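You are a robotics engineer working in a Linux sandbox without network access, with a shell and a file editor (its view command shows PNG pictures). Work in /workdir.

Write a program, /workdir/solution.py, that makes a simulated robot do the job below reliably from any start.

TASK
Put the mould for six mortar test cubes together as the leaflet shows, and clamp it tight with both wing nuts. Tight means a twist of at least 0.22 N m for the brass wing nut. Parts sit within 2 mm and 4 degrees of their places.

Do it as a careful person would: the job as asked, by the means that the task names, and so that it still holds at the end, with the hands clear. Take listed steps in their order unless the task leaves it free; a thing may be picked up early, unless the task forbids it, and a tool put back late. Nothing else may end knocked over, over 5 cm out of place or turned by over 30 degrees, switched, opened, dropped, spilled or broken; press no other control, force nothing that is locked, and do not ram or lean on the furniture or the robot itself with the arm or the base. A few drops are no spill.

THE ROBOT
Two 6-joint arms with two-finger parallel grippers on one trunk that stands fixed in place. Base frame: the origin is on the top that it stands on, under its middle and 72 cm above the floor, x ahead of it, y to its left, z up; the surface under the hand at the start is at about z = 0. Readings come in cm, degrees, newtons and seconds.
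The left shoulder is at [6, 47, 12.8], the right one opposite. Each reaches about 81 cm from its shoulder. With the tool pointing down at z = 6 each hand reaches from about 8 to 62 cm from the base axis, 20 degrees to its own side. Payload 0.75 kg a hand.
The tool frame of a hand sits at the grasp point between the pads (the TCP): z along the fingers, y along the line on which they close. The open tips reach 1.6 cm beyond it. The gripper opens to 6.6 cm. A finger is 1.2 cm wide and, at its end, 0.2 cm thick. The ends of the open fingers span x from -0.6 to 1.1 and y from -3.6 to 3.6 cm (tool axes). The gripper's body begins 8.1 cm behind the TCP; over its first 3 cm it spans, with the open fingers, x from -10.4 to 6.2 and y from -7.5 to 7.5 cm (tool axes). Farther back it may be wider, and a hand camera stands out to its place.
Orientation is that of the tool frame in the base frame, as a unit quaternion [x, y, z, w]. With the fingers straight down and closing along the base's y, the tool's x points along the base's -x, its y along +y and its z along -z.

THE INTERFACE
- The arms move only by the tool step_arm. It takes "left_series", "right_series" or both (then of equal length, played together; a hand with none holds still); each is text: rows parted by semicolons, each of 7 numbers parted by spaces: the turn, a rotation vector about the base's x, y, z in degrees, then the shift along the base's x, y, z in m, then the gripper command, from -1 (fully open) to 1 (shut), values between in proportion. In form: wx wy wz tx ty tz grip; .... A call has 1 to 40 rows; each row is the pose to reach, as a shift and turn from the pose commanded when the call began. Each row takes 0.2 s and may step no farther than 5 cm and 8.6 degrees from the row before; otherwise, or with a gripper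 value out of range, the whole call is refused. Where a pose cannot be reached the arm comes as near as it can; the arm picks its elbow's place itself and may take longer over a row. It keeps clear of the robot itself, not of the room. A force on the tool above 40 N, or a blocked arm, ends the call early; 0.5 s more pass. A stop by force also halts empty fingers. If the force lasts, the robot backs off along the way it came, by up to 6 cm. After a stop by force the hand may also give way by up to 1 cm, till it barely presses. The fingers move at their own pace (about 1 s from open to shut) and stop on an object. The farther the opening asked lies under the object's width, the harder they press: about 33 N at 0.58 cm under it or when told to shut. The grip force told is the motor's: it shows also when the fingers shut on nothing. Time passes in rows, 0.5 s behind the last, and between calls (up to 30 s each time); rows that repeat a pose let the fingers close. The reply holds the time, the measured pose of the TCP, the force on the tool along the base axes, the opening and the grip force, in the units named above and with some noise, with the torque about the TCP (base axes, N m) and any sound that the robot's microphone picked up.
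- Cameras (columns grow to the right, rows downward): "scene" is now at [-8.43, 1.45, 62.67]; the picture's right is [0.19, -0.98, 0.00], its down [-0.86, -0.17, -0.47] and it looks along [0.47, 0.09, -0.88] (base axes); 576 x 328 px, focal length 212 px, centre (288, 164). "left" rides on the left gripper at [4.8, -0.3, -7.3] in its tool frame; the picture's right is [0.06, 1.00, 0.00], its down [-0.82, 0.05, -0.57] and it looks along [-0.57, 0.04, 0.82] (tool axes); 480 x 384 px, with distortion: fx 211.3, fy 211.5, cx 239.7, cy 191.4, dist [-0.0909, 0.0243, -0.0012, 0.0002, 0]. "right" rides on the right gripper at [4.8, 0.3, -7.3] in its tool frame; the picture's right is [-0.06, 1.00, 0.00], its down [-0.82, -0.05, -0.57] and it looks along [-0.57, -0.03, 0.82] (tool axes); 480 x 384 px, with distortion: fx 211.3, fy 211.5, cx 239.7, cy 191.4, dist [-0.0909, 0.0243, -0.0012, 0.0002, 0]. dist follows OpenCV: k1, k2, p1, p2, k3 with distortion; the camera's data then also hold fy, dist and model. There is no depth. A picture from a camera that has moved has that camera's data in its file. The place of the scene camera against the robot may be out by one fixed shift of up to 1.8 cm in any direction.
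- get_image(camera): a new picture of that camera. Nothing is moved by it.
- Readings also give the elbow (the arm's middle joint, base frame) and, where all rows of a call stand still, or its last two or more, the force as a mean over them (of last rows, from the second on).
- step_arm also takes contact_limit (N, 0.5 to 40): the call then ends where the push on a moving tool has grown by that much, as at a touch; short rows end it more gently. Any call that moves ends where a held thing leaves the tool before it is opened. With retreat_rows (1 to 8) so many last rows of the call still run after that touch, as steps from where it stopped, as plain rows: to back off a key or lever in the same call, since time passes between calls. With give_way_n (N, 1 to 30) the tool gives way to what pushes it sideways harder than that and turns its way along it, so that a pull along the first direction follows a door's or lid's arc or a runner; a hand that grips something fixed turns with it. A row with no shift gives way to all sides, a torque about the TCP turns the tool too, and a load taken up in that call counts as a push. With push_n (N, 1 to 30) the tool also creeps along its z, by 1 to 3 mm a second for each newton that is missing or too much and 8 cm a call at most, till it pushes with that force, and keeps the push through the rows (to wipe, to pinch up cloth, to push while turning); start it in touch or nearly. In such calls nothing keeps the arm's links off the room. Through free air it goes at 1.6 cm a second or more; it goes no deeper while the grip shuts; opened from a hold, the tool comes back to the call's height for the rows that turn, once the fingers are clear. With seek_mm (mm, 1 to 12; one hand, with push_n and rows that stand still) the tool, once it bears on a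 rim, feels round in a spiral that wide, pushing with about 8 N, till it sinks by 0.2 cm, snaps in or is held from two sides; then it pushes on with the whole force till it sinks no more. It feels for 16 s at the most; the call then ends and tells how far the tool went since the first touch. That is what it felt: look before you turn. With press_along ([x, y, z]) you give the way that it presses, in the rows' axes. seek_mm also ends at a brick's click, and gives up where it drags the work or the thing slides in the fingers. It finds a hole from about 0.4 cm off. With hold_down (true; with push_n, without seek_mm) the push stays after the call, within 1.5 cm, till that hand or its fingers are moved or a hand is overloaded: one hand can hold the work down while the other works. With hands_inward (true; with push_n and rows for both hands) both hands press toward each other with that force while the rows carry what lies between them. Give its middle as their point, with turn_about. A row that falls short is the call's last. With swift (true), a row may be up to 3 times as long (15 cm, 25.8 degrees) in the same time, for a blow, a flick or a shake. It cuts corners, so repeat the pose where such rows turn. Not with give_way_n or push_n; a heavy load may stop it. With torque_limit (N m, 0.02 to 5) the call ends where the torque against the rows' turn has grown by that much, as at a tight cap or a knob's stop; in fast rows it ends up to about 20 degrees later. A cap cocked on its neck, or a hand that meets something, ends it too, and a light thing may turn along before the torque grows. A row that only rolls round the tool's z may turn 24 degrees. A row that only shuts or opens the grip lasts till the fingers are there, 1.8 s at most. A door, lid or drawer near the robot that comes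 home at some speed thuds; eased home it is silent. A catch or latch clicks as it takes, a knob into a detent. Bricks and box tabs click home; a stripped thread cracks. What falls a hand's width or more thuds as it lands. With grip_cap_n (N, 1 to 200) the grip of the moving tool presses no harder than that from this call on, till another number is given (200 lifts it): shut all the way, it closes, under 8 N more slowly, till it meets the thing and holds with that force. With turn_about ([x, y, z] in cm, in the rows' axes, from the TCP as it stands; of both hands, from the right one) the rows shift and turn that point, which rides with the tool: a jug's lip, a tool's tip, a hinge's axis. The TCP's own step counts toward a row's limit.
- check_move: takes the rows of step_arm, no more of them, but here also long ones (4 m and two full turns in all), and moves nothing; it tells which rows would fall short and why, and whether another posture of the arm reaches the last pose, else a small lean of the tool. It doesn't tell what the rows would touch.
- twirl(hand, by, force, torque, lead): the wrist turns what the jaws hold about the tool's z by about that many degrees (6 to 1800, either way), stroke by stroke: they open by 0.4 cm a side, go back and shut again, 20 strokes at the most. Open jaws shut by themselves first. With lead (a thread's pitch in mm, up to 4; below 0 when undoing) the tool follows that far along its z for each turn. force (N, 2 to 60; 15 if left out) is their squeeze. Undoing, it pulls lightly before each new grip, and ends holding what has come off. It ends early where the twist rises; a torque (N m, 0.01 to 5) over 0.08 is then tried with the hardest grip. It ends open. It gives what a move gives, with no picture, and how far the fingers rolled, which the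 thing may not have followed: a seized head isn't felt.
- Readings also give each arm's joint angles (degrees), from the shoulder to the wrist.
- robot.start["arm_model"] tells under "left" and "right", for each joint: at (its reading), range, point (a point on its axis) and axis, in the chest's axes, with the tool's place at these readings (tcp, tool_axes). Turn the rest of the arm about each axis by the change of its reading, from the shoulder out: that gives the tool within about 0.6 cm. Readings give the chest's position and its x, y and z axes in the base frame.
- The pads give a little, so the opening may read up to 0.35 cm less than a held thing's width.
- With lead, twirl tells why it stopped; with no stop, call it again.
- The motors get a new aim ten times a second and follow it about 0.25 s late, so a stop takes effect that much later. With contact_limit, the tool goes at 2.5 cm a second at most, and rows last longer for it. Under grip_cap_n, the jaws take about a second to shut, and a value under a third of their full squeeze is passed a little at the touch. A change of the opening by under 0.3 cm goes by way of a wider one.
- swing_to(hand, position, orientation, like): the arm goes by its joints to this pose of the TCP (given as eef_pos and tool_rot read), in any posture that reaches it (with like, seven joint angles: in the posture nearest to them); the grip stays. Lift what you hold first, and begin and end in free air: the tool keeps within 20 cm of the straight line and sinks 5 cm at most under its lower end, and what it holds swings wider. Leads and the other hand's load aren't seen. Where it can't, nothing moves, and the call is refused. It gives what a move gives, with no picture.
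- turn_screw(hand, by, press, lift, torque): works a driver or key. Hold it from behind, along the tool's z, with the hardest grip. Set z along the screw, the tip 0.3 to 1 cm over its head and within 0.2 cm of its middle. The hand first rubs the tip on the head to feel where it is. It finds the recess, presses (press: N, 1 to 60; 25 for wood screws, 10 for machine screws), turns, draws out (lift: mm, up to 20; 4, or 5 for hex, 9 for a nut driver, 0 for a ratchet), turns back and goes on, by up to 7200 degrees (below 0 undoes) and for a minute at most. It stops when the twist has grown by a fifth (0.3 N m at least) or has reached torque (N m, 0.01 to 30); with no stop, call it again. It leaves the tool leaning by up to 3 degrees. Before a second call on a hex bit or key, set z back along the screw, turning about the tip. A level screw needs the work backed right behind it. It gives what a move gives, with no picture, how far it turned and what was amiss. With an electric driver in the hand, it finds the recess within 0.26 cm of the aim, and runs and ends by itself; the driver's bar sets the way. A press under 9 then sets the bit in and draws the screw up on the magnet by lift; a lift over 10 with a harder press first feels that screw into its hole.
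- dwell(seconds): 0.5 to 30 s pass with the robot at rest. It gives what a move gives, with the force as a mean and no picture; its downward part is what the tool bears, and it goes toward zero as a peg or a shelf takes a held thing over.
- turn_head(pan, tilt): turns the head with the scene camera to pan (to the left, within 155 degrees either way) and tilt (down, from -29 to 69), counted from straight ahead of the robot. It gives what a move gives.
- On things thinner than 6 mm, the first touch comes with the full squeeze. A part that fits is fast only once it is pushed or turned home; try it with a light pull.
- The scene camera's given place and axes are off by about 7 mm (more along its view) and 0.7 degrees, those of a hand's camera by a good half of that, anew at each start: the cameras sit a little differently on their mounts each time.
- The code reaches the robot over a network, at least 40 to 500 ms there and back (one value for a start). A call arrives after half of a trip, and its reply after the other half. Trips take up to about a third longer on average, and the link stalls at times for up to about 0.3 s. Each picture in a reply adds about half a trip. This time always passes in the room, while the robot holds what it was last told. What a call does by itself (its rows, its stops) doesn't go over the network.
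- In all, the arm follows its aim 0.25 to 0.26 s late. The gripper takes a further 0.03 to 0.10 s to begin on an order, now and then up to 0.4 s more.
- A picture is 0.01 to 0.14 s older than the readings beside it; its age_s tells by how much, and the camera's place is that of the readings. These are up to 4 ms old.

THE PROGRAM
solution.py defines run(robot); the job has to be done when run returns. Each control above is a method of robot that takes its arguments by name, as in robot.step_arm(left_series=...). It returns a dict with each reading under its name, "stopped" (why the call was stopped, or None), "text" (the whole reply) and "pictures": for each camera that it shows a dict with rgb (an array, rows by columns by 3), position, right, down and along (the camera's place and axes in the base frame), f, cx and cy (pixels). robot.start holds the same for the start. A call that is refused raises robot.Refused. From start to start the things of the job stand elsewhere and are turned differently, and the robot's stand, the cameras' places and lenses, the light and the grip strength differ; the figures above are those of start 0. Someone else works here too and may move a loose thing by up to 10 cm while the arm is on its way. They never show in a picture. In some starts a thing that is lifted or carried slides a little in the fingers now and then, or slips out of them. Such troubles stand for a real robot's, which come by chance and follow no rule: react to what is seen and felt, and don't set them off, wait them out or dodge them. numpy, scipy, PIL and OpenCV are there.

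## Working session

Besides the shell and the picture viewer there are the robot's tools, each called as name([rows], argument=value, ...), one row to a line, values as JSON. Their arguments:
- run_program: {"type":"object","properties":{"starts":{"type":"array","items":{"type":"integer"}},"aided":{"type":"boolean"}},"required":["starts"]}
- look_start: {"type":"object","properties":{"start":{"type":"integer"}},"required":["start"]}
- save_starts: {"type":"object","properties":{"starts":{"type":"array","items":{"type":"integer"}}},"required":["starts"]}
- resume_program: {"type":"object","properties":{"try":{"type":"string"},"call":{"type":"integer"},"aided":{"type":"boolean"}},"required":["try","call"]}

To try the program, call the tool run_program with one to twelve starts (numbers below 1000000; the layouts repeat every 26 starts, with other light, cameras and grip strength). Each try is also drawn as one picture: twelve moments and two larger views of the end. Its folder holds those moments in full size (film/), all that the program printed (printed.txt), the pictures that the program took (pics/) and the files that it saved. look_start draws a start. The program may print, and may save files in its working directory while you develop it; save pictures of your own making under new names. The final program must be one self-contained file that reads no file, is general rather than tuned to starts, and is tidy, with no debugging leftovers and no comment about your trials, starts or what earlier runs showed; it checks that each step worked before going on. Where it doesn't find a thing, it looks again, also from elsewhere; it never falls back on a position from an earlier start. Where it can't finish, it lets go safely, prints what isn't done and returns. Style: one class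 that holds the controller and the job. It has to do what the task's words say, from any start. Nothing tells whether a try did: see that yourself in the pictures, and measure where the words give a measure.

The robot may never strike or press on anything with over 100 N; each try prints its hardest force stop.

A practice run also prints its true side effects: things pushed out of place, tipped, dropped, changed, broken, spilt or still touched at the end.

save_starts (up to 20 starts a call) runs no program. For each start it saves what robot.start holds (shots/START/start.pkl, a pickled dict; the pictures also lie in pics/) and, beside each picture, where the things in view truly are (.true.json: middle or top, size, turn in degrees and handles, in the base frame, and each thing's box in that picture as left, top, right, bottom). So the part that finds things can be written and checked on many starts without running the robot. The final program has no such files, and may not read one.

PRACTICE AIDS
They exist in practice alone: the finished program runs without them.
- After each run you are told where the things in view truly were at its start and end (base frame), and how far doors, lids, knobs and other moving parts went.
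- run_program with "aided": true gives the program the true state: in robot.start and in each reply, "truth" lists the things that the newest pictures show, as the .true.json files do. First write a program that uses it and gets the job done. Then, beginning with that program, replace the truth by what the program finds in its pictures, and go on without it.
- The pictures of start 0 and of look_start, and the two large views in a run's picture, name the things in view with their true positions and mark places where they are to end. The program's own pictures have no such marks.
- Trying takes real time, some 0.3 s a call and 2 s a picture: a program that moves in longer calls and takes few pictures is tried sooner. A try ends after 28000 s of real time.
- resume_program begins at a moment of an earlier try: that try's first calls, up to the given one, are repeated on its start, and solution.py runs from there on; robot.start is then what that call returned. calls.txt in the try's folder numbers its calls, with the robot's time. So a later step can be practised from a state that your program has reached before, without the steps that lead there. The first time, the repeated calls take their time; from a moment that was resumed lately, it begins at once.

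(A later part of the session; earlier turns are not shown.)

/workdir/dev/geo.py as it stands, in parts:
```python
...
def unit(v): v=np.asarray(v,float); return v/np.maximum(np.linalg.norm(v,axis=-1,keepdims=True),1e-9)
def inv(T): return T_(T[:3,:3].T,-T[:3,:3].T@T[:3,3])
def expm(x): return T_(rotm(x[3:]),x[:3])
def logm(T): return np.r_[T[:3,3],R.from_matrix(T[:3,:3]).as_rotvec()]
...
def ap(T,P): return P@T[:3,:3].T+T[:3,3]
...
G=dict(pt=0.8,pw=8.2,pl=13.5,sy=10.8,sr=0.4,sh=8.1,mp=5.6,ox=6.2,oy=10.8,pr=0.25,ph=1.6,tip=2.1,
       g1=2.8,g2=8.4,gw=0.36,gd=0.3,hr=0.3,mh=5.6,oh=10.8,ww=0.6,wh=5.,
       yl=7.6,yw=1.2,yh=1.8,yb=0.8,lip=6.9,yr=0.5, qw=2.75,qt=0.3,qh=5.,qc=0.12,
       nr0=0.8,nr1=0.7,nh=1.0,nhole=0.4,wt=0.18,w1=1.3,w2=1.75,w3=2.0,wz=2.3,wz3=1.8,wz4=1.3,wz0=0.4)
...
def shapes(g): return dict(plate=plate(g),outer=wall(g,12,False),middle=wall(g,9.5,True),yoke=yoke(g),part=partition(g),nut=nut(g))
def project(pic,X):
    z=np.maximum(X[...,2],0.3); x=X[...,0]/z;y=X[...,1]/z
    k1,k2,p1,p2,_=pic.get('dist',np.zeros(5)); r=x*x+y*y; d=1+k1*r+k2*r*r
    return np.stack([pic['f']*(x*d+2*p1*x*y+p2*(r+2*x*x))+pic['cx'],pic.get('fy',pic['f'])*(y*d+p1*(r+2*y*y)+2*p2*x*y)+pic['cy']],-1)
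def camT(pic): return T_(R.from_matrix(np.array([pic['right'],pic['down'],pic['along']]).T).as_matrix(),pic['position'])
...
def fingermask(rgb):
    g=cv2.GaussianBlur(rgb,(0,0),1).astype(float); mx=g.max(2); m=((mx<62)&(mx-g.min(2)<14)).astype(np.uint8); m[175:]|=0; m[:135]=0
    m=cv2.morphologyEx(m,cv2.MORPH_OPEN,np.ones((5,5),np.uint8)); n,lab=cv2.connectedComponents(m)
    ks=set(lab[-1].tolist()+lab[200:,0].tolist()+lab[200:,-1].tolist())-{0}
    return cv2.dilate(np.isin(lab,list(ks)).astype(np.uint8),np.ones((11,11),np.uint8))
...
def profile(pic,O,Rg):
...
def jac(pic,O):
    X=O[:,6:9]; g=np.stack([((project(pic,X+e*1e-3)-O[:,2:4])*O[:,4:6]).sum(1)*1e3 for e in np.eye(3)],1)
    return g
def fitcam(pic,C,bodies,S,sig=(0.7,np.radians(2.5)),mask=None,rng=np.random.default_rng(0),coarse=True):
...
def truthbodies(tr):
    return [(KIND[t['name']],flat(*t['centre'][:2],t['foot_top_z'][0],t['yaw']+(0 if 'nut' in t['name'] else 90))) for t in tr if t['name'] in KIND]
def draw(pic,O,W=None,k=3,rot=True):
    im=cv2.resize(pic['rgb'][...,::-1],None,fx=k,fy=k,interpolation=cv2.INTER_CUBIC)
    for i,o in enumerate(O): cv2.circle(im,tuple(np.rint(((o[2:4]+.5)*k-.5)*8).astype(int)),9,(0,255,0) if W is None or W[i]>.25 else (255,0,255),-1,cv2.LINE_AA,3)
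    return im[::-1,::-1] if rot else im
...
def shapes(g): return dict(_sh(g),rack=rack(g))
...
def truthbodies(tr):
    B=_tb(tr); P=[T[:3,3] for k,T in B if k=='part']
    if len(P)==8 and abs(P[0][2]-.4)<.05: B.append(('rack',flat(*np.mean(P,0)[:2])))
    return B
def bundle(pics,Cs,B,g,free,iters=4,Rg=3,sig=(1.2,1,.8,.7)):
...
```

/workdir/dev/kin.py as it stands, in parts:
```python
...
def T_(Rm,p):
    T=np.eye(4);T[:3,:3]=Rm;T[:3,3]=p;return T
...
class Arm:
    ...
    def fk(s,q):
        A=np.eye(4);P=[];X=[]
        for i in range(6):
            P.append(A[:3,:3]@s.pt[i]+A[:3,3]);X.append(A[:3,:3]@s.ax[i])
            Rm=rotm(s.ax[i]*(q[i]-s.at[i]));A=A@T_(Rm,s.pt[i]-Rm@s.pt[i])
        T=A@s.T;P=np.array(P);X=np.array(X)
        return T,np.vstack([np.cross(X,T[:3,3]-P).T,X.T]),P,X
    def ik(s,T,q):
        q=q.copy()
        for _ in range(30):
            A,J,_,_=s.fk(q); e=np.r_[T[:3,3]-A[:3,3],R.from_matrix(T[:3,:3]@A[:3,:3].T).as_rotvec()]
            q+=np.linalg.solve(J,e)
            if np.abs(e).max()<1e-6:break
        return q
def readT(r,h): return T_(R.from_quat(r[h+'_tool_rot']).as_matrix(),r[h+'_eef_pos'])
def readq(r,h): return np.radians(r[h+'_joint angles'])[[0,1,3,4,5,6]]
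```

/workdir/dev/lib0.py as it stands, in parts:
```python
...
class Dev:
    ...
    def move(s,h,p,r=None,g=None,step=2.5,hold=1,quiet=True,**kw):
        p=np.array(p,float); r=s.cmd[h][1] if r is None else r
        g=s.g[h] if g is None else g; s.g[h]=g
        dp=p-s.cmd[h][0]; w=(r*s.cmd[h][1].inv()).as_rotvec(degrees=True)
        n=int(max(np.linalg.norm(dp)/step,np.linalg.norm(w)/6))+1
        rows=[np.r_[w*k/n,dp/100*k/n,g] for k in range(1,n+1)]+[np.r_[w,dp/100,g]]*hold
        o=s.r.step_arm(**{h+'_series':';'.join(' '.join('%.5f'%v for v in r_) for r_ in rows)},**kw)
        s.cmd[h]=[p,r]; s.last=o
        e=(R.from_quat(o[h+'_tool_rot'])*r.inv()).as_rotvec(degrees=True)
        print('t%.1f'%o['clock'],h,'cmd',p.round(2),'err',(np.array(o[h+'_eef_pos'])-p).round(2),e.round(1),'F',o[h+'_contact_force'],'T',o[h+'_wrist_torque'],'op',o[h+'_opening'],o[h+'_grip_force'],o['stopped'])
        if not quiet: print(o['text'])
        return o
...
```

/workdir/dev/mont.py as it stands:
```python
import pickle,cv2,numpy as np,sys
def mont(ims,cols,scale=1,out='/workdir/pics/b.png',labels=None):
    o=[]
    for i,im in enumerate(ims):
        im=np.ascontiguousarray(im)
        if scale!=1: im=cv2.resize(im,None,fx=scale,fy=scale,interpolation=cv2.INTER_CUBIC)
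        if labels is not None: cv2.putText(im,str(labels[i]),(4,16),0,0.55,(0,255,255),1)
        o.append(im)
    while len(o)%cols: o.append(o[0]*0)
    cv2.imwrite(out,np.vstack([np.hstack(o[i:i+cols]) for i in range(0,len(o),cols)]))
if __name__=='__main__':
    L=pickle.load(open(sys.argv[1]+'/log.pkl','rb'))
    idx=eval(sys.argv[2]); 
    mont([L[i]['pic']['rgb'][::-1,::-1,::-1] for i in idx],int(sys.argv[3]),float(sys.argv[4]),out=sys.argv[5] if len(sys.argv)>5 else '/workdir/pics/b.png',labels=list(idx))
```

View /workdir/pics/a.png

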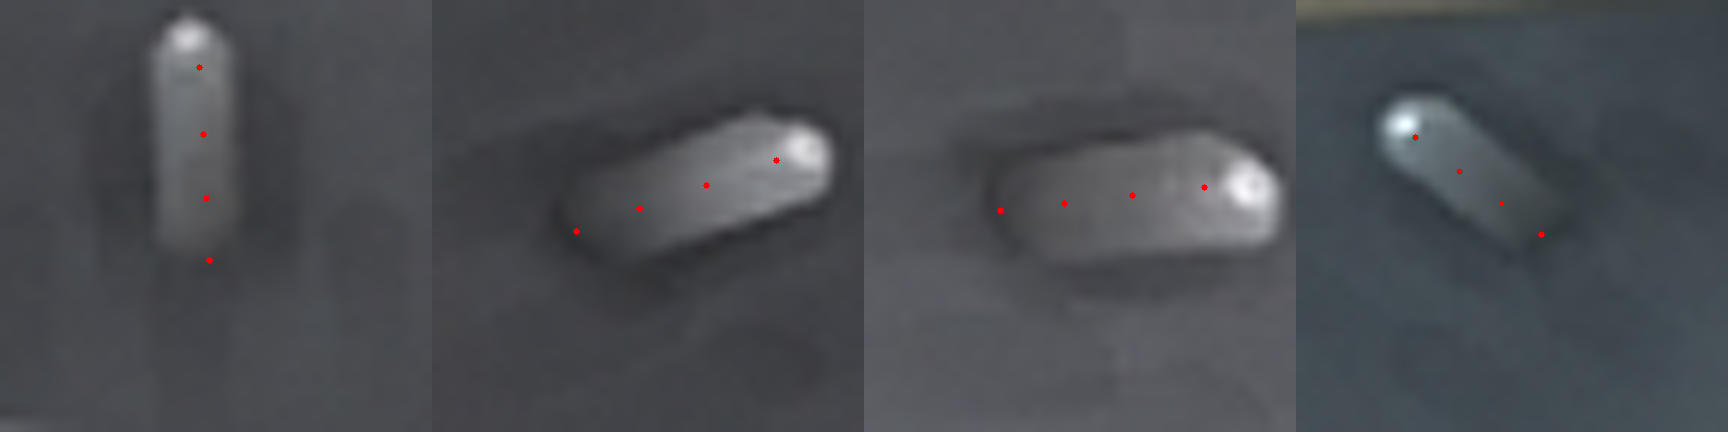

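```bash
cd /workdir/dev
cat >> geo.py <<'EOF'
G.update(pt=0.96,pw=8.17,pl=13.47,ph=2.3,qc=0.125)
EOF
cat > t4.py <<'EOF'
from geo import *
import pickle,time,json,sys
for s in (21,5,8):
    run=f'/workdir/runs/006_start{s}'; st=pickle.load(open(run+'/start.pkl','rb'))
    L=[l for l in pickle.load(open(run+'/log.pkl','rb')) if l['cam'] and l['tag'] not in('hand','finger')]
    if s==21: L+=pickle.load(open('/workdir/runs/005_start21/log.pkl','rb'))[:29]
    B=truthbodies(st['truth']); S=shapes(G); pics=[l['pic'] for l in L]; Cs=[]
    D={'left':np.eye(4),'right':np.eye(4)}; seen=set()
    for l,pic in zip(L,pics):
        pic['mask']=fingermask(pic['rgb']); h=l['cam']; best=None
        for rep in range(1 if h in seen else 3):
            r=fitcam(pic,camT(pic)@D[h],B,S,mask=pic['mask'])
            if best is None or r[3].sum()>best[3].sum(): best=r
        seen.add(h); Cs.append(best[0]); D[h]=inv(camT(pic))@best[0]; l['q']=best[3].mean(); l['P']=best[4]
    bundle(pics,Cs,B,G,[],iters=3)
    pickle.dump([dict(cam=l['cam'],tag=l['tag'],read=l['read'],C=C,C0=camT(l['pic']),q=l['q'],P=l['P']) for l,C in zip(L,Cs)],open(f'cams{s}.pkl','wb'))
EOF
python3 t4.py >/dev/null
cat > t5.py <<'EOF'
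from geo import *
import pickle
from scipy.optimize import least_squares
np.set_printoptions(precision=2,suppress=True,linewidth=200,floatmode='fixed')
for s in (21,5,8):
    st=pickle.load(open(f'/workdir/runs/006_start{s}/start.pkl','rb')); L=pickle.load(open(f'cams{s}.pkl','rb'))
    for h in('left','right'):
        a=Arm(st,h); l=[x for x in L if x['cam']==h and x['q']>.45]
        M0=inv(readT(st,h))@camT(st['pictures'][h])
        for x in l:
            x['T']=x['C0']@inv(M0); x['j']=a.ik(x['T'],readq(x['read'],h)); T,J,P,X=a.fk(x['j'])
            cm=[(P[1]+P[2])/2,(P[2]+P[4])/2,P[4]*.55+T[:3,3]*.45]; ms=[.8,.9,1.1]
            x['tau']=np.array([sum(m*np.cross(c-P[i],[0,0,-.098])@X[i] for k,(c,m) in enumerate(zip(cm,ms)) if i<=[1,2,5][k]) for i in range(6)])
        def res(p,full=False):
            o=[]
            for x in l:
                T=a.fk(x['j']+p[:6]+np.r_[0,p[12:16],0]*x['tau'])[0]; Tt=x['C']@inv(M0@expm(p[6:12])); e=np.r_[Tt[:3,3]-T[:3,3],R.from_matrix(Tt[:3,:3]@T[:3,:3].T).as_rotvec(degrees=True)]
                o.append(e)
            o=np.array(o)
            return o if full else np.r_[(o/[.1,.1,.1,.3,.3,.3]).ravel(),p/np.r_[[.03]*6,[.4]*3,[.007]*3,[.01,.02,.05,.05]]]
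        p=least_squares(res,np.zeros(16),loss='soft_l1').x; E=res(p,True)
        print(s,h,len(l),'dq',np.degrees(p[:6]),'mount',p[6:9],np.degrees(p[9:12]),'sag',np.degrees(p[12:]),'\n   rms',E.std(0),'max',abs(E).max(0),'tau',l[0]['tau'])
        if s==21 and h=='left':
            for x,e in zip(l[:32],E): print(x['tag'],np.degrees(x['j']),e,np.degrees(np.linalg.solve(a.fk(x['j'])[1],np.r_[e[:3],np.radians(e[3:])])))
EOF
python3 t5.py
```

```text
21 left 51 dq [-0.02 -0.56  0.51  0.66 -1.02  0.24] mount [-0.58 -0.07  1.00] [-0.31  0.22  0.16] sag [ 0.02  0.01 -0.37 -0.61] 
   rms [0.03 0.05 0.03 0.08 0.07 0.06] max [0.08 0.14 0.06 0.28 0.18 0.12] tau [ 0.00  9.11  4.58 -0.10  0.10  0.00]
arrive [ 59.18  27.78  73.14   6.55  72.88 -31.89] [-0.06  0.00  0.02 -0.03 -0.11  0.05] [ 0.09 -0.13  0.19 -0.09 -0.16  0.14]
step0 [ 59.09  27.52  73.28   6.60  72.83 -32.25] [-0.01  0.03 -0.02 -0.05 -0.02  0.06] [-0.01 -0.10  0.21  0.01 -0.17  0.02]
step0 [ 58.26  27.50  72.16   6.71  73.24 -33.09] [-0.00  0.00 -0.02 -0.03 -0.01  0.04] [ 0.00 -0.03  0.09  0.00 -0.09  0.04]
step0 [ 58.75  27.50  72.75   6.70  73.14 -32.70] [-0.03 -0.01  0.00 -0.03 -0.03  0.05] [ 0.04 -0.04  0.07 -0.02 -0.08  0.09]
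step0 [ 59.23  27.46  73.34   6.72  72.79 -32.23] [-0.03  0.02  0.01 -0.03 -0.09  0.07] [ 0.05 -0.12  0.18 -0.08 -0.14  0.12]
step0 [ 60.02  27.15  74.68   6.71  72.28 -31.49] [ 0.02  0.01  0.01 -0.05  0.10  0.04] [-0.07  0.01 -0.03  0.12  0.03 -0.06]
step0 [ 59.48  27.05  74.04   6.70  72.39 -31.89] [ 0.00  0.02  0.02 -0.01  0.03  0.04] [-0.02 -0.04  0.02  0.03  0.01  0.01]
step1 [ 59.16  26.97  74.55   6.70  72.41 -32.27] [-0.01 -0.00  0.00  0.01 -0.03  0.04] [ 0.02 -0.01  0.02 -0.04 -0.02  0.06]
step1 [ 58.72  25.99  76.61   6.72  71.72 -32.86] [-0.01 -0.02 -0.01 -0.03 -0.08  0.04] [ 0.05 -0.02  0.06 -0.07 -0.12  0.09]
step1 [ 58.89  25.90  75.34   6.72  72.02 -32.65] [ 0.01  0.01  0.01 -0.00 -0.09  0.06] [ 0.02 -0.05  0.07 -0.08 -0.07  0.09]
step1 [ 59.16  25.90  74.29   6.73  72.35 -32.32] [ 0.00  0.00  0.00  0.01 -0.05  0.03] [ 0.02 -0.02  0.02 -0.06 -0.03  0.06]
step1 [ 59.61  26.95  71.95   6.73  73.12 -31.75] [-0.03  0.04 -0.01 -0.02 -0.04  0.07] [ 0.02 -0.14  0.24 -0.04 -0.15  0.08]
step1 [ 59.46  26.87  73.31   6.71  72.87 -31.91] [-0.01 -0.03 -0.00  0.01 -0.03  0.06] [ 0.04  0.05 -0.07 -0.04  0.01  0.12]
step2 [ 59.43  26.82  73.39   6.71  72.93 -31.92] [ 0.02 -0.00 -0.01 -0.01  0.07  0.03] [-0.04  0.05 -0.06  0.06  0.05 -0.02]
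step2 [ 59.36  26.79  72.38   6.69  74.47 -31.90] [0.02 0.02 0.03 0.01 0.08 0.01] [-0.06  0.00 -0.06  0.07  0.11 -0.05]
step2 [ 59.34  26.80  72.60   6.70  73.64 -31.88] [-0.02  0.04  0.02  0.01 -0.04  0.01] [ 0.02 -0.11  0.15 -0.04 -0.05  0.03]
step2 [ 59.34  26.68  73.53   6.69  72.72 -31.92] [-0.00 -0.01  0.02 -0.01 -0.01  0.03] [ 0.01 -0.00 -0.04 -0.01  0.01  0.04]
step2 [ 59.34  26.68  74.44   6.68  71.56 -32.04] [-0.02  0.01 -0.01 -0.00  0.00  0.02] [ 0.01 -0.03  0.08  0.00 -0.05  0.02]
step2 [ 59.32  26.66  74.07   6.70  72.38 -32.11] [-0.01 -0.00  0.02 -0.01  0.02  0.07] [ 0.01 -0.02 -0.01  0.01  0.02  0.08]
wander [ 74.18  28.24  72.59 -20.58  73.66  78.57] [-0.03 -0.02 -0.01 -0.04 -0.02  0.04] [ 0.05  0.01  0.01 -0.03 -0.03  0.11]
wander [60.56 20.72 78.49 -6.56 70.37 31.75] [0.01 0.00 0.02 0.08 0.01 0.00] [ 0.00  0.05 -0.11 -0.03  0.14 -0.01]
wander [61.92 40.80 39.53  0.12 98.34 31.81] [ 0.02  0.04 -0.02 -0.06 -0.00 -0.04] [-0.05 -0.18  0.37  0.03 -0.24 -0.08]
wander [ 66.66  31.76  59.84 -12.53  84.54  66.83] [-0.00  0.02 -0.01 -0.03  0.01  0.02] [-0.02 -0.07  0.13  0.02 -0.09  0.02]
wander [ 62.05  25.15  76.70   9.77  65.04 -31.01] [-0.03 -0.03  0.01  0.01 -0.08  0.05] [ 0.08 -0.01 -0.01 -0.11 -0.04  0.16]
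wander [59.83 11.64 97.41  2.07 47.99 -1.91] [-0.03 -0.03 -0.03  0.10 -0.05  0.01] [ 0.10  0.07 -0.08 -0.17  0.06  0.18]
wander [63.50 20.47 75.78 -8.99 78.76 64.10] [ 0.03  0.05 -0.02 -0.02  0.09 -0.03] [-0.10 -0.04  0.09  0.11 -0.04 -0.14]
wander [67.87 17.89 83.70 -7.96 76.70 69.43] [-0.00 -0.03  0.05  0.01  0.06  0.00] [-0.00  0.05 -0.17  0.06  0.14 -0.03]
wander [55.05 14.31 91.13  2.61 62.15 -6.03] [ 0.04  0.01  0.01  0.03  0.11 -0.03] [-0.09  0.07 -0.13  0.11  0.15 -0.14]
wander [63.13 15.79 86.38  0.72 68.03  2.69] [-0.01 -0.05  0.04 -0.01  0.05  0.05] [ 0.03  0.08 -0.20  0.04  0.14  0.07]
wander [64.33 11.33 99.81 -0.54 50.00  4.32] [-0.05 -0.05 -0.05  0.04 -0.10  0.06] [ 0.16  0.06  0.01 -0.22 -0.08  0.31]
wander [61.80 33.42 52.30 -1.50 93.01 61.39] [ 0.04  0.05 -0.02 -0.09  0.09 -0.04] [-0.11 -0.11  0.22  0.13 -0.15 -0.14]
wander [67.11 22.03 74.78 -3.02 80.18 38.01] [ 0.02 -0.06  0.02 -0.01 -0.01 -0.01] [ 0.01  0.11 -0.22 -0.00  0.10 -0.00]
21 right 25 dq [-0.12 -0.90  0.85  1.98 -1.31 -0.49] mount [ 0.07 -0.62 -0.14] [-0.13  0.14  0.06] sag [ 0.02 -0.01 -0.01 -0.65] 
   rms [0.03 0.09 0.03 0.09 0.08 0.07] max [0.09 0.22 0.08 0.24 0.16 0.14] tau [ 0.00  6.73  4.53  0.22  0.25 -0.00]
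5 left 33 dq [ 2.10 -0.92 -0.22 -2.88 -2.69  0.05] mount [-0.25 -0.12  0.22] [0.19 0.24 0.18] sag [ 0.04  0.18  0.15 -0.30] 
   rms [0.03 0.07 0.02 0.06 0.09 0.04] max [0.08 0.20 0.05 0.24 0.25 0.08] tau [ 0.00  8.89  4.55 -0.11  0.10  0.00]
5 right 12 dq [-2.44 -1.63  0.26  6.26  1.03 -2.15] mount [-0.10 -0.36 -0.28] [0.01 1.01 0.21] sag [ 0.05  0.06  0.37 -0.04] 
   rms [0.06 0.08 0.05 0.14 0.15 0.07] max [0.11 0.27 0.11 0.42 0.45 0.14] tau [ 0.00  7.07  4.57  0.23  0.25 -0.00]
8 left 33 dq [ 1.02  0.12 -0.54 -1.44 -1.27 -1.42] mount [-0.30  0.18 -0.39] [0.22 0.13 0.21] sag [-0.02  0.13 -0.22 -0.37] 
   rms [0.04 0.04 0.02 0.05 0.09 0.04] max [0.09 0.09 0.04 0.14 0.26 0.12] tau [ 0.00  7.57  4.52 -0.10  0.14 -0.00]
8 right 13 dq [-2.13  0.03  0.42  3.40  2.68 -0.56] mount [-0.51  0.16 -0.35] [0.01 0.98 0.34] sag [-0.02 -0.15 -0.01  0.41] 
   rms [0.05 0.06 0.05 0.13 0.09 0.10] max [0.10 0.15 0.11 0.26 0.23 0.19] tau [ 0.00  8.81  4.78  0.27  0.25 -0.00]
```

```bash
cd /workdir/dev
cat > t6.py <<'EOF'
from geo import *
import pickle
np.set_printoptions(precision=2,suppress=True,linewidth=200,floatmode='fixed')
st=pickle.load(open('/workdir/runs/006_start21/start.pkl','rb'))
F=[l for l in pickle.load(open('/workdir/runs/006_start21/log.pkl','rb')) if l['cam'] and l['tag']=='finger']
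for h in('left','right'): M0=inv(readT(st,h))@camT(st['pictures'][h]); print(h,M0.round(4).tolist())
M=M0@expm(np.r_[0.07,-0.62,-0.14,0,0,0]); pic=F[0]['pic']
K=np.array([[pic['f'],0,pic['cx']],[0,pic['fy'],pic['cy']],[0,0,1]])
def ray(x,y):
    uv=np.array([[[479-(x%600)/1.25,383-(y%480)/1.25]]]); n=cv2.undistortPoints(uv,K,pic['dist'])[0,0]; return M[:3,:3]@np.r_[n,1]
print(M[:3,3])
for nm,(x,y) in dict(tipn=(811,759),tipf=(816,735),fartop=(728,490),inb=(794,716),infar=(710,495),innear=(666,622),innear2=(603,595),rtipn=(991,750),rtipf=(986,728),rfartop=(1062,490),rinb=(1008,707),rinfar=(1079,490),rinnear=(1123,608)).items():
    d=ray(x,y); yy=3.29*np.sign(d[1]); print(nm,M[:3,3]+d*(yy-M[1,3])/d[1])
# triangulate outer points between openings 1.27 (panel 8) and .55 (panel 9) / both fingers by symmetry
def tri(a,b,op):
    d1,d2=ray(*a),ray(*b)*[1,-1,1]; o1=M[:3,3];o2=o1*[1,-1,1]
    t=np.linalg.lstsq(np.c_[d1,-d2],o2-o1,rcond=None)[0]; p=o1+t[0]*d1; return p-[0,np.sign(p[1])*op/2,0]
def tri2(a,b,dop):
    d1,d2=ray(*a),ray(*b); sh=np.array([0,np.sign(d1[1])*dop/2,0]); t=np.linalg.lstsq(np.c_[d1,-d2],sh,rcond=None)[0]; return M[:3,3]+t[0]*d1
print('knee',tri2((725,1158),(1355,1157),.72)-[0,.635,0], 'bulge',tri2((619,1055),(1251,1055),.72)-[0,.635,0])
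L=[l for l in pickle.load(open('/workdir/runs/006_start21/log.pkl','rb')) if l['cam'] and l['tag']=='hand']
from mont import mont
ims=[]
for l in (L[0],L[2]):
    im=(255*(l['pic']['rgb']/255.)**.5).astype(np.uint8)[::-1,::-1,::-1][40:225,140:330]; ims.append(im)
mont(ims,2,4.5,'/workdir/pics/a.png')
EOF
python3 t6.py
```

```text
left [[0.0592, -0.8169, -0.5738, 4.7732], [0.9982, 0.0487, 0.0336, -0.3017], [0.0005, -0.5748, 0.8183, -7.3056], [0.0, 0.0, 0.0, 1.0]]
right [[-0.0595, -0.8153, -0.576, 4.7083], [0.9982, -0.0484, -0.0346, 0.2717], [0.0004, -0.577, 0.8167, -7.265], [0.0, 0.0, 0.0, 1.0]]
[ 5.29  0.38 -7.02]
tipn [0.84 3.29 1.49]
tipf [-0.30  3.29  1.67]
fartop [-1.21  3.29 -5.76]
inb [ 0.45  3.29 -0.61]
infar [-0.45  3.29 -5.85]
innear [ 2.17  3.29 -5.10]
innear2 [ 2.61  3.29 -5.72]
rtipn [ 0.86 -3.29  1.50]
rtipf [-0.04 -3.29  1.38]
rfartop [-1.10 -3.29 -5.70]
rinb [ 0.53 -3.29 -0.67]
rinfar [-0.53 -3.29 -5.82]
rinnear [ 1.90 -3.29 -4.92]
knee [ 3.08  1.64 -4.89] bulge [ 2.16  2.76 -5.72]
```

View /workdir/pics/a.png

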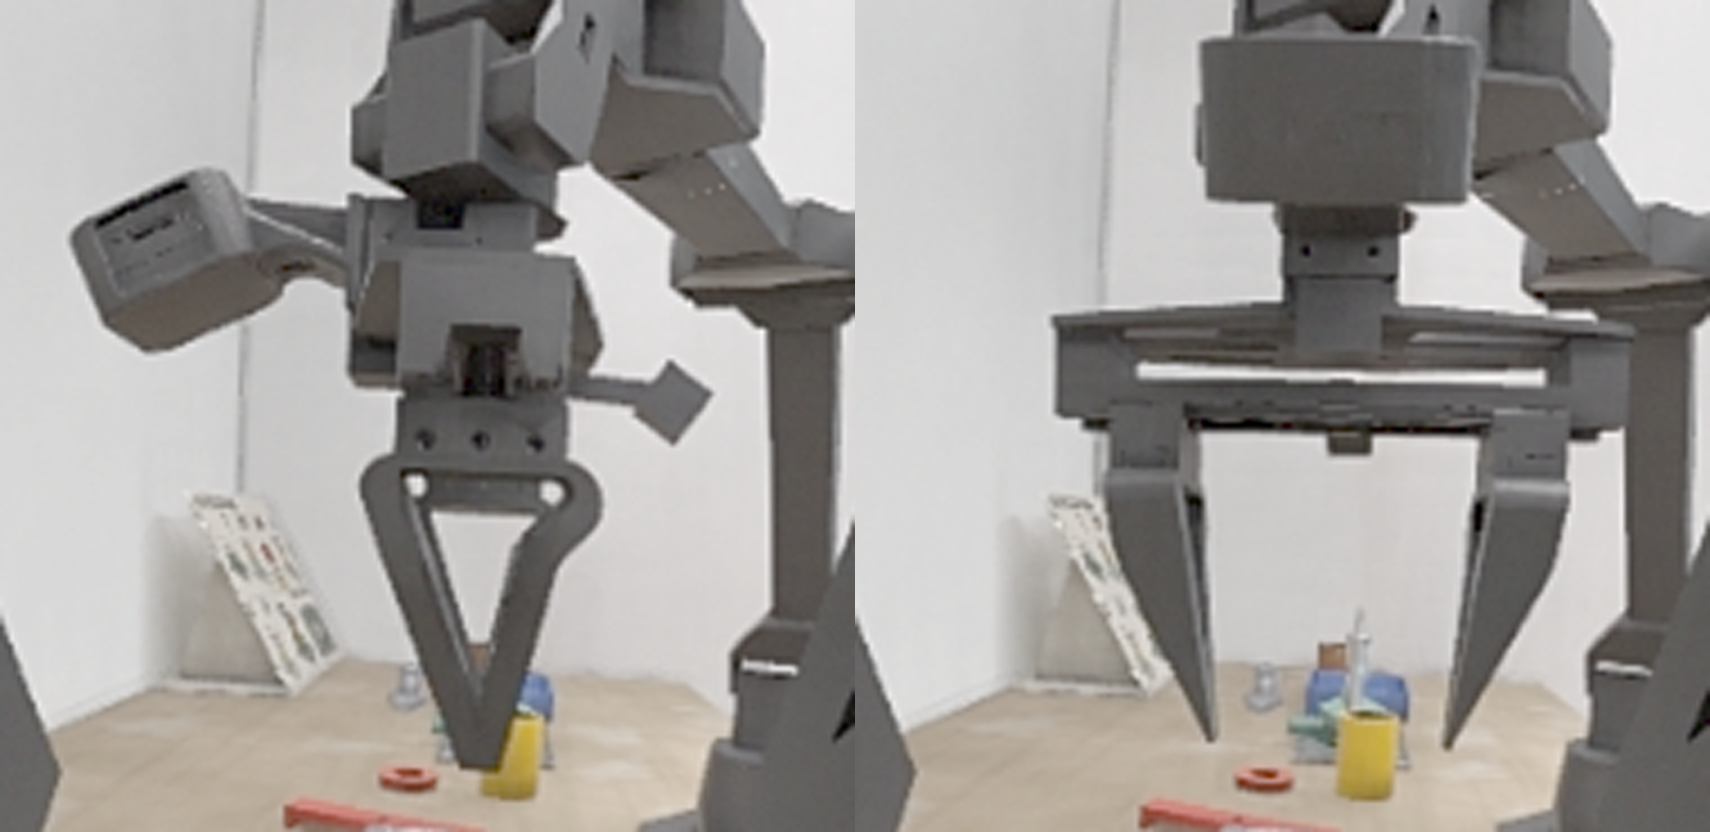

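```bash
cd /workdir/dev; cat > t7.py <<'EOF'
from geo import *
import pickle
from mont import mont
np.set_printoptions(precision=3,suppress=True,linewidth=200,floatmode='fixed')
views=[];M0s={'left':[],'right':[]}
for s in range(40):
    st=pickle.load(open(f'/workdir/shots/{s}/start.pkl','rb'))
    for h in('left','right'):
        M0s[h].append(inv(readT(st,h))@camT(st['pictures'][h])); views.append([st['pictures'][h],st[h+'_opening'],(s,h)])
Mn={h:T_(R.from_matrix([m[:3,:3] for m in v]).mean().as_matrix(),np.mean([m[:3,3] for m in v],0)) for h,v in M0s.items()}
for h in Mn: print(h,Mn[h][:3].ravel(),np.std([logm(inv(Mn[h])@m) for m in M0s[h]],0))
for s in(21,5,8):
    for l in pickle.load(open(f'/workdir/runs/006_start{s}/log.pkl','rb')):
        if l['cam'] and l['tag']=='finger' and l['read']['right_opening']>.3: views.append([l['pic'],l['read']['right_opening'],(s,'right')])
keys=sorted({v[2] for v in views}); M={k:Mn[k[1]].copy() for k in keys}
# lines: two end points; free: the two coordinates across the line
Ln=np.array([[-.3,0,1.35,-1.5,.3,-4.],[-.15,0,1.55,.7,0,1.55],[1.0,.2,1.3,2.5,1.6,-3.],[.35,.1,-1.,-.6,.3,-4.5],[.65,.1,-1.,1.6,.25,-3.8]])
FREE=[(0,1,3,4),(1,2,4,5),(0,1,3,4),(0,1,3,4),(0,1,3,4)]; NP=[16,5,16,8,8]
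OUT=np.array([[-1,0,0],[0,0,1],[.5,1,0],[1,0,0],[-1,0,0]],float); POL=[1,1,1,-1,-1]
def pts(Ln,op):
    P=[];D=[];O=[];K=[]
    for g in(1,-1):
        for i,l in enumerate(Ln):
            for t in np.linspace(0,1,NP[i]):
                P.append((l[:3]*(1-t)+l[3:]*t+[0,op/2,0])*[1,g,1]);D.append(unit(l[3:]-l[:3])*[1,g,1]);O.append(OUT[i]*[1,g,1]);K.append(i)
    return map(np.array,(P,D,O,K))
def meas(pic,op,Mk,Rg):
    P,D,Ot,K=pts(Ln,op); Mi=inv(Mk); X=ap(Mi,P); uv=project(pic,X); n=unit((project(pic,ap(Mi,P+.01*D))-uv)[:,::-1]*[1,-1])
    n*=np.sign(((project(pic,ap(Mi,P+.01*Ot))-uv)*n).sum(1))[:,None]; n*=-np.array(POL)[K][:,None]
    O=np.c_[K,K,uv,n,X,K*0,K*0+1,K]; pos,sc=profile(pic,O,Rg); ok=(uv[:,0]>5)&(uv[:,0]<474)&(uv[:,1]>5)&(uv[:,1]<378)
    if op<3: ok&=K<3
    return O,pos,sc*ok[:,None]*np.where(K>2,2,1)[:,None],P,K
def tipinit(k):
    pic,op=[(v[0],v[1]) for v in views if v[2]==k][0]; rng=np.random.default_rng(0); P,D,Ot,K=pts(Ln,op); m=K<3; P,Ot=P[m],Ot[m]
    g=cv2.GaussianBlur(np.minimum(pic['rgb'].max(2),110).astype(np.float32),(0,0),2); mu=np.zeros(3);sd=np.ones(3)*.5
    for it in range(7):
        xs=mu+sd*rng.standard_normal((600,3)); Mi=inv(Mn[k[1]]); v=0
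        for sg in(1,-1):
            uv=project(pic,ap(Mi,(P+sg*.12*Ot)[None]-xs[:,None])).astype(np.float32); v=v+sg*cv2.remap(g,uv[...,0],uv[...,1],1,borderMode=1).sum(1)
        top=xs[np.argsort(-v)[:40]]; mu=top.mean(0); sd=top.std(0)*1.2
    M[k]=Mn[k[1]].copy(); M[k][:3,3]+=mu
for k in keys: tipinit(k)
for it,(Rg,s) in enumerate([(12,5),(12,4),(10,3),(8,3),(6,2),(5,1.5),(4,1),(3,.8),(3,.7),(3,.7)]):
    n=6*len(keys)+20; H=np.zeros((n,n)); b=np.zeros(n); st=[]
    for pic,op,k in views:
        O,pos,sc,P,K=meas(pic,op,M[k],Rg); g=jac(pic,O); J=np.zeros((len(O),n)); i=6*keys.index(k); J[:,i:i+6]=-np.c_[g,np.cross(O[:,6:9],g)]; gl=g@inv(M[k])[:3,:3]
        for li in range(5):
            for j,f in enumerate(FREE[li]):
                L2=Ln.copy();L2[li,f]+=1e-3; J[:,n-20+4*li+j]=((list(pts(L2,op))[0]-P)*gl).sum(1)*1e3
        w=sc*np.exp(-pos**2/2/s/s); W=w.sum(1)+1e-9; e=(w*pos).sum(1)/W; W=W/(W+.1); H+=(J.T*W)@J/s/s; b+=(J.T*W)@e/s/s; st.append(np.c_[K,e,W])
    for i,k in enumerate(keys):
        j=6*i+np.arange(6); sg=np.repeat([.35,.006],3); H[j,j]+=1/sg**2; b[j]-=logm(inv(Mn[k[1]])@M[k])/sg**2
    j=n-20+np.arange(20); H[j,j]+=1/.1**2; x=np.linalg.solve(H,b)
    for i,k in enumerate(keys): M[k]=M[k]@expm(x[6*i:6*i+6])
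    for li in range(5): Ln[li,list(FREE[li])]+=x[n-20+4*li:n-16+4*li if li<4 else None]
st=np.vstack(st); print(Ln,[(round(st[st[:,0]==i,2].mean(),2),round(np.sqrt(np.average(st[st[:,0]==i,1]**2,weights=st[st[:,0]==i,2])),2)) for i in range(5)])
for h in Mn:
    E=np.array([logm(inv(Mn[h])@M[k]) for k in keys if k[1]==h]); E[:,3:]=np.degrees(E[:,3:]); print(h,E.mean(0),E.std(0),abs(E).max(0))
for s in(21,5,8):
    for h in Mn: x=logm(inv(Mn[h])@M[s,h]); print(s,h,x[:3],np.degrees(x[3:]))
pickle.dump((Ln,M,Mn),open('finger.pkl','wb'))
ims=[]
for i in(0,43,84,86):
    pic,op,k=views[i]; O,pos,sc,P,K=meas(pic,op,M[k],3); p2=dict(pic,rgb=(255*(pic['rgb']/255.)**.6).astype(np.uint8)); ims.append(draw(p2,O,None,2)[:540])
mont(ims,2,1,'/workdir/pics/a.png')
EOF
time python3 t7.py
```

```text
left [ 0.060 -0.817 -0.574  4.779  0.998  0.049  0.035 -0.291 -0.000 -0.575  0.818 -7.291] [0.020 0.027 0.013 0.001 0.001 0.001]
right [-0.060 -0.817 -0.574  4.787  0.998 -0.049 -0.035  0.286  0.000 -0.575  0.818 -7.271] [0.060 0.059 0.070 0.001 0.001 0.001]
[[-0.195  0.018  1.350 -2.139  0.559 -4.000]
 [-0.150 -0.007  1.518  0.700 -0.008  1.622]
 [ 0.940  0.323  1.300  1.792  2.207 -3.000]
 [-0.071  0.276 -1.000 -1.324  0.613 -4.500]
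 [ 0.772 -0.035 -1.000 -0.615  1.951 -3.800]] [(np.float64(0.9), np.float64(0.15)), (np.float64(0.89), np.float64(0.33)), (np.float64(0.89), np.float64(0.14)), (np.float64(0.84), np.float64(0.17)), (np.float64(0.52), np.float64(0.99))]
left [-0.016  0.012 -0.001  0.003  0.123  0.027] [0.240 0.219 0.432 0.214 0.195 0.217] [0.563 0.503 1.025 0.447 0.554 0.483]
right [ 0.060 -0.024 -0.029 -0.005  0.071  0.065] [0.219 0.273 0.497 0.187 0.210 0.238] [0.532 0.620 1.012 0.451 0.534 0.668]
21 left [-0.563 -0.117  1.025] [-0.284  0.330 -0.002]
21 right [ 0.069 -0.620 -0.142] [0.062 0.143 0.014]
5 left [-0.219 -0.092  0.153] [ 0.185  0.419 -0.332]
5 right [ 0.059 -0.180 -0.382] [0.206 0.424 0.114]
8 left [-0.243  0.097 -0.372] [0.243 0.045 0.427]
8 right [-0.408  0.027 -0.290] [-0.064  0.323  0.298]
real	1m41.027s
user	3m9.312s
sys	0m0.575s
```

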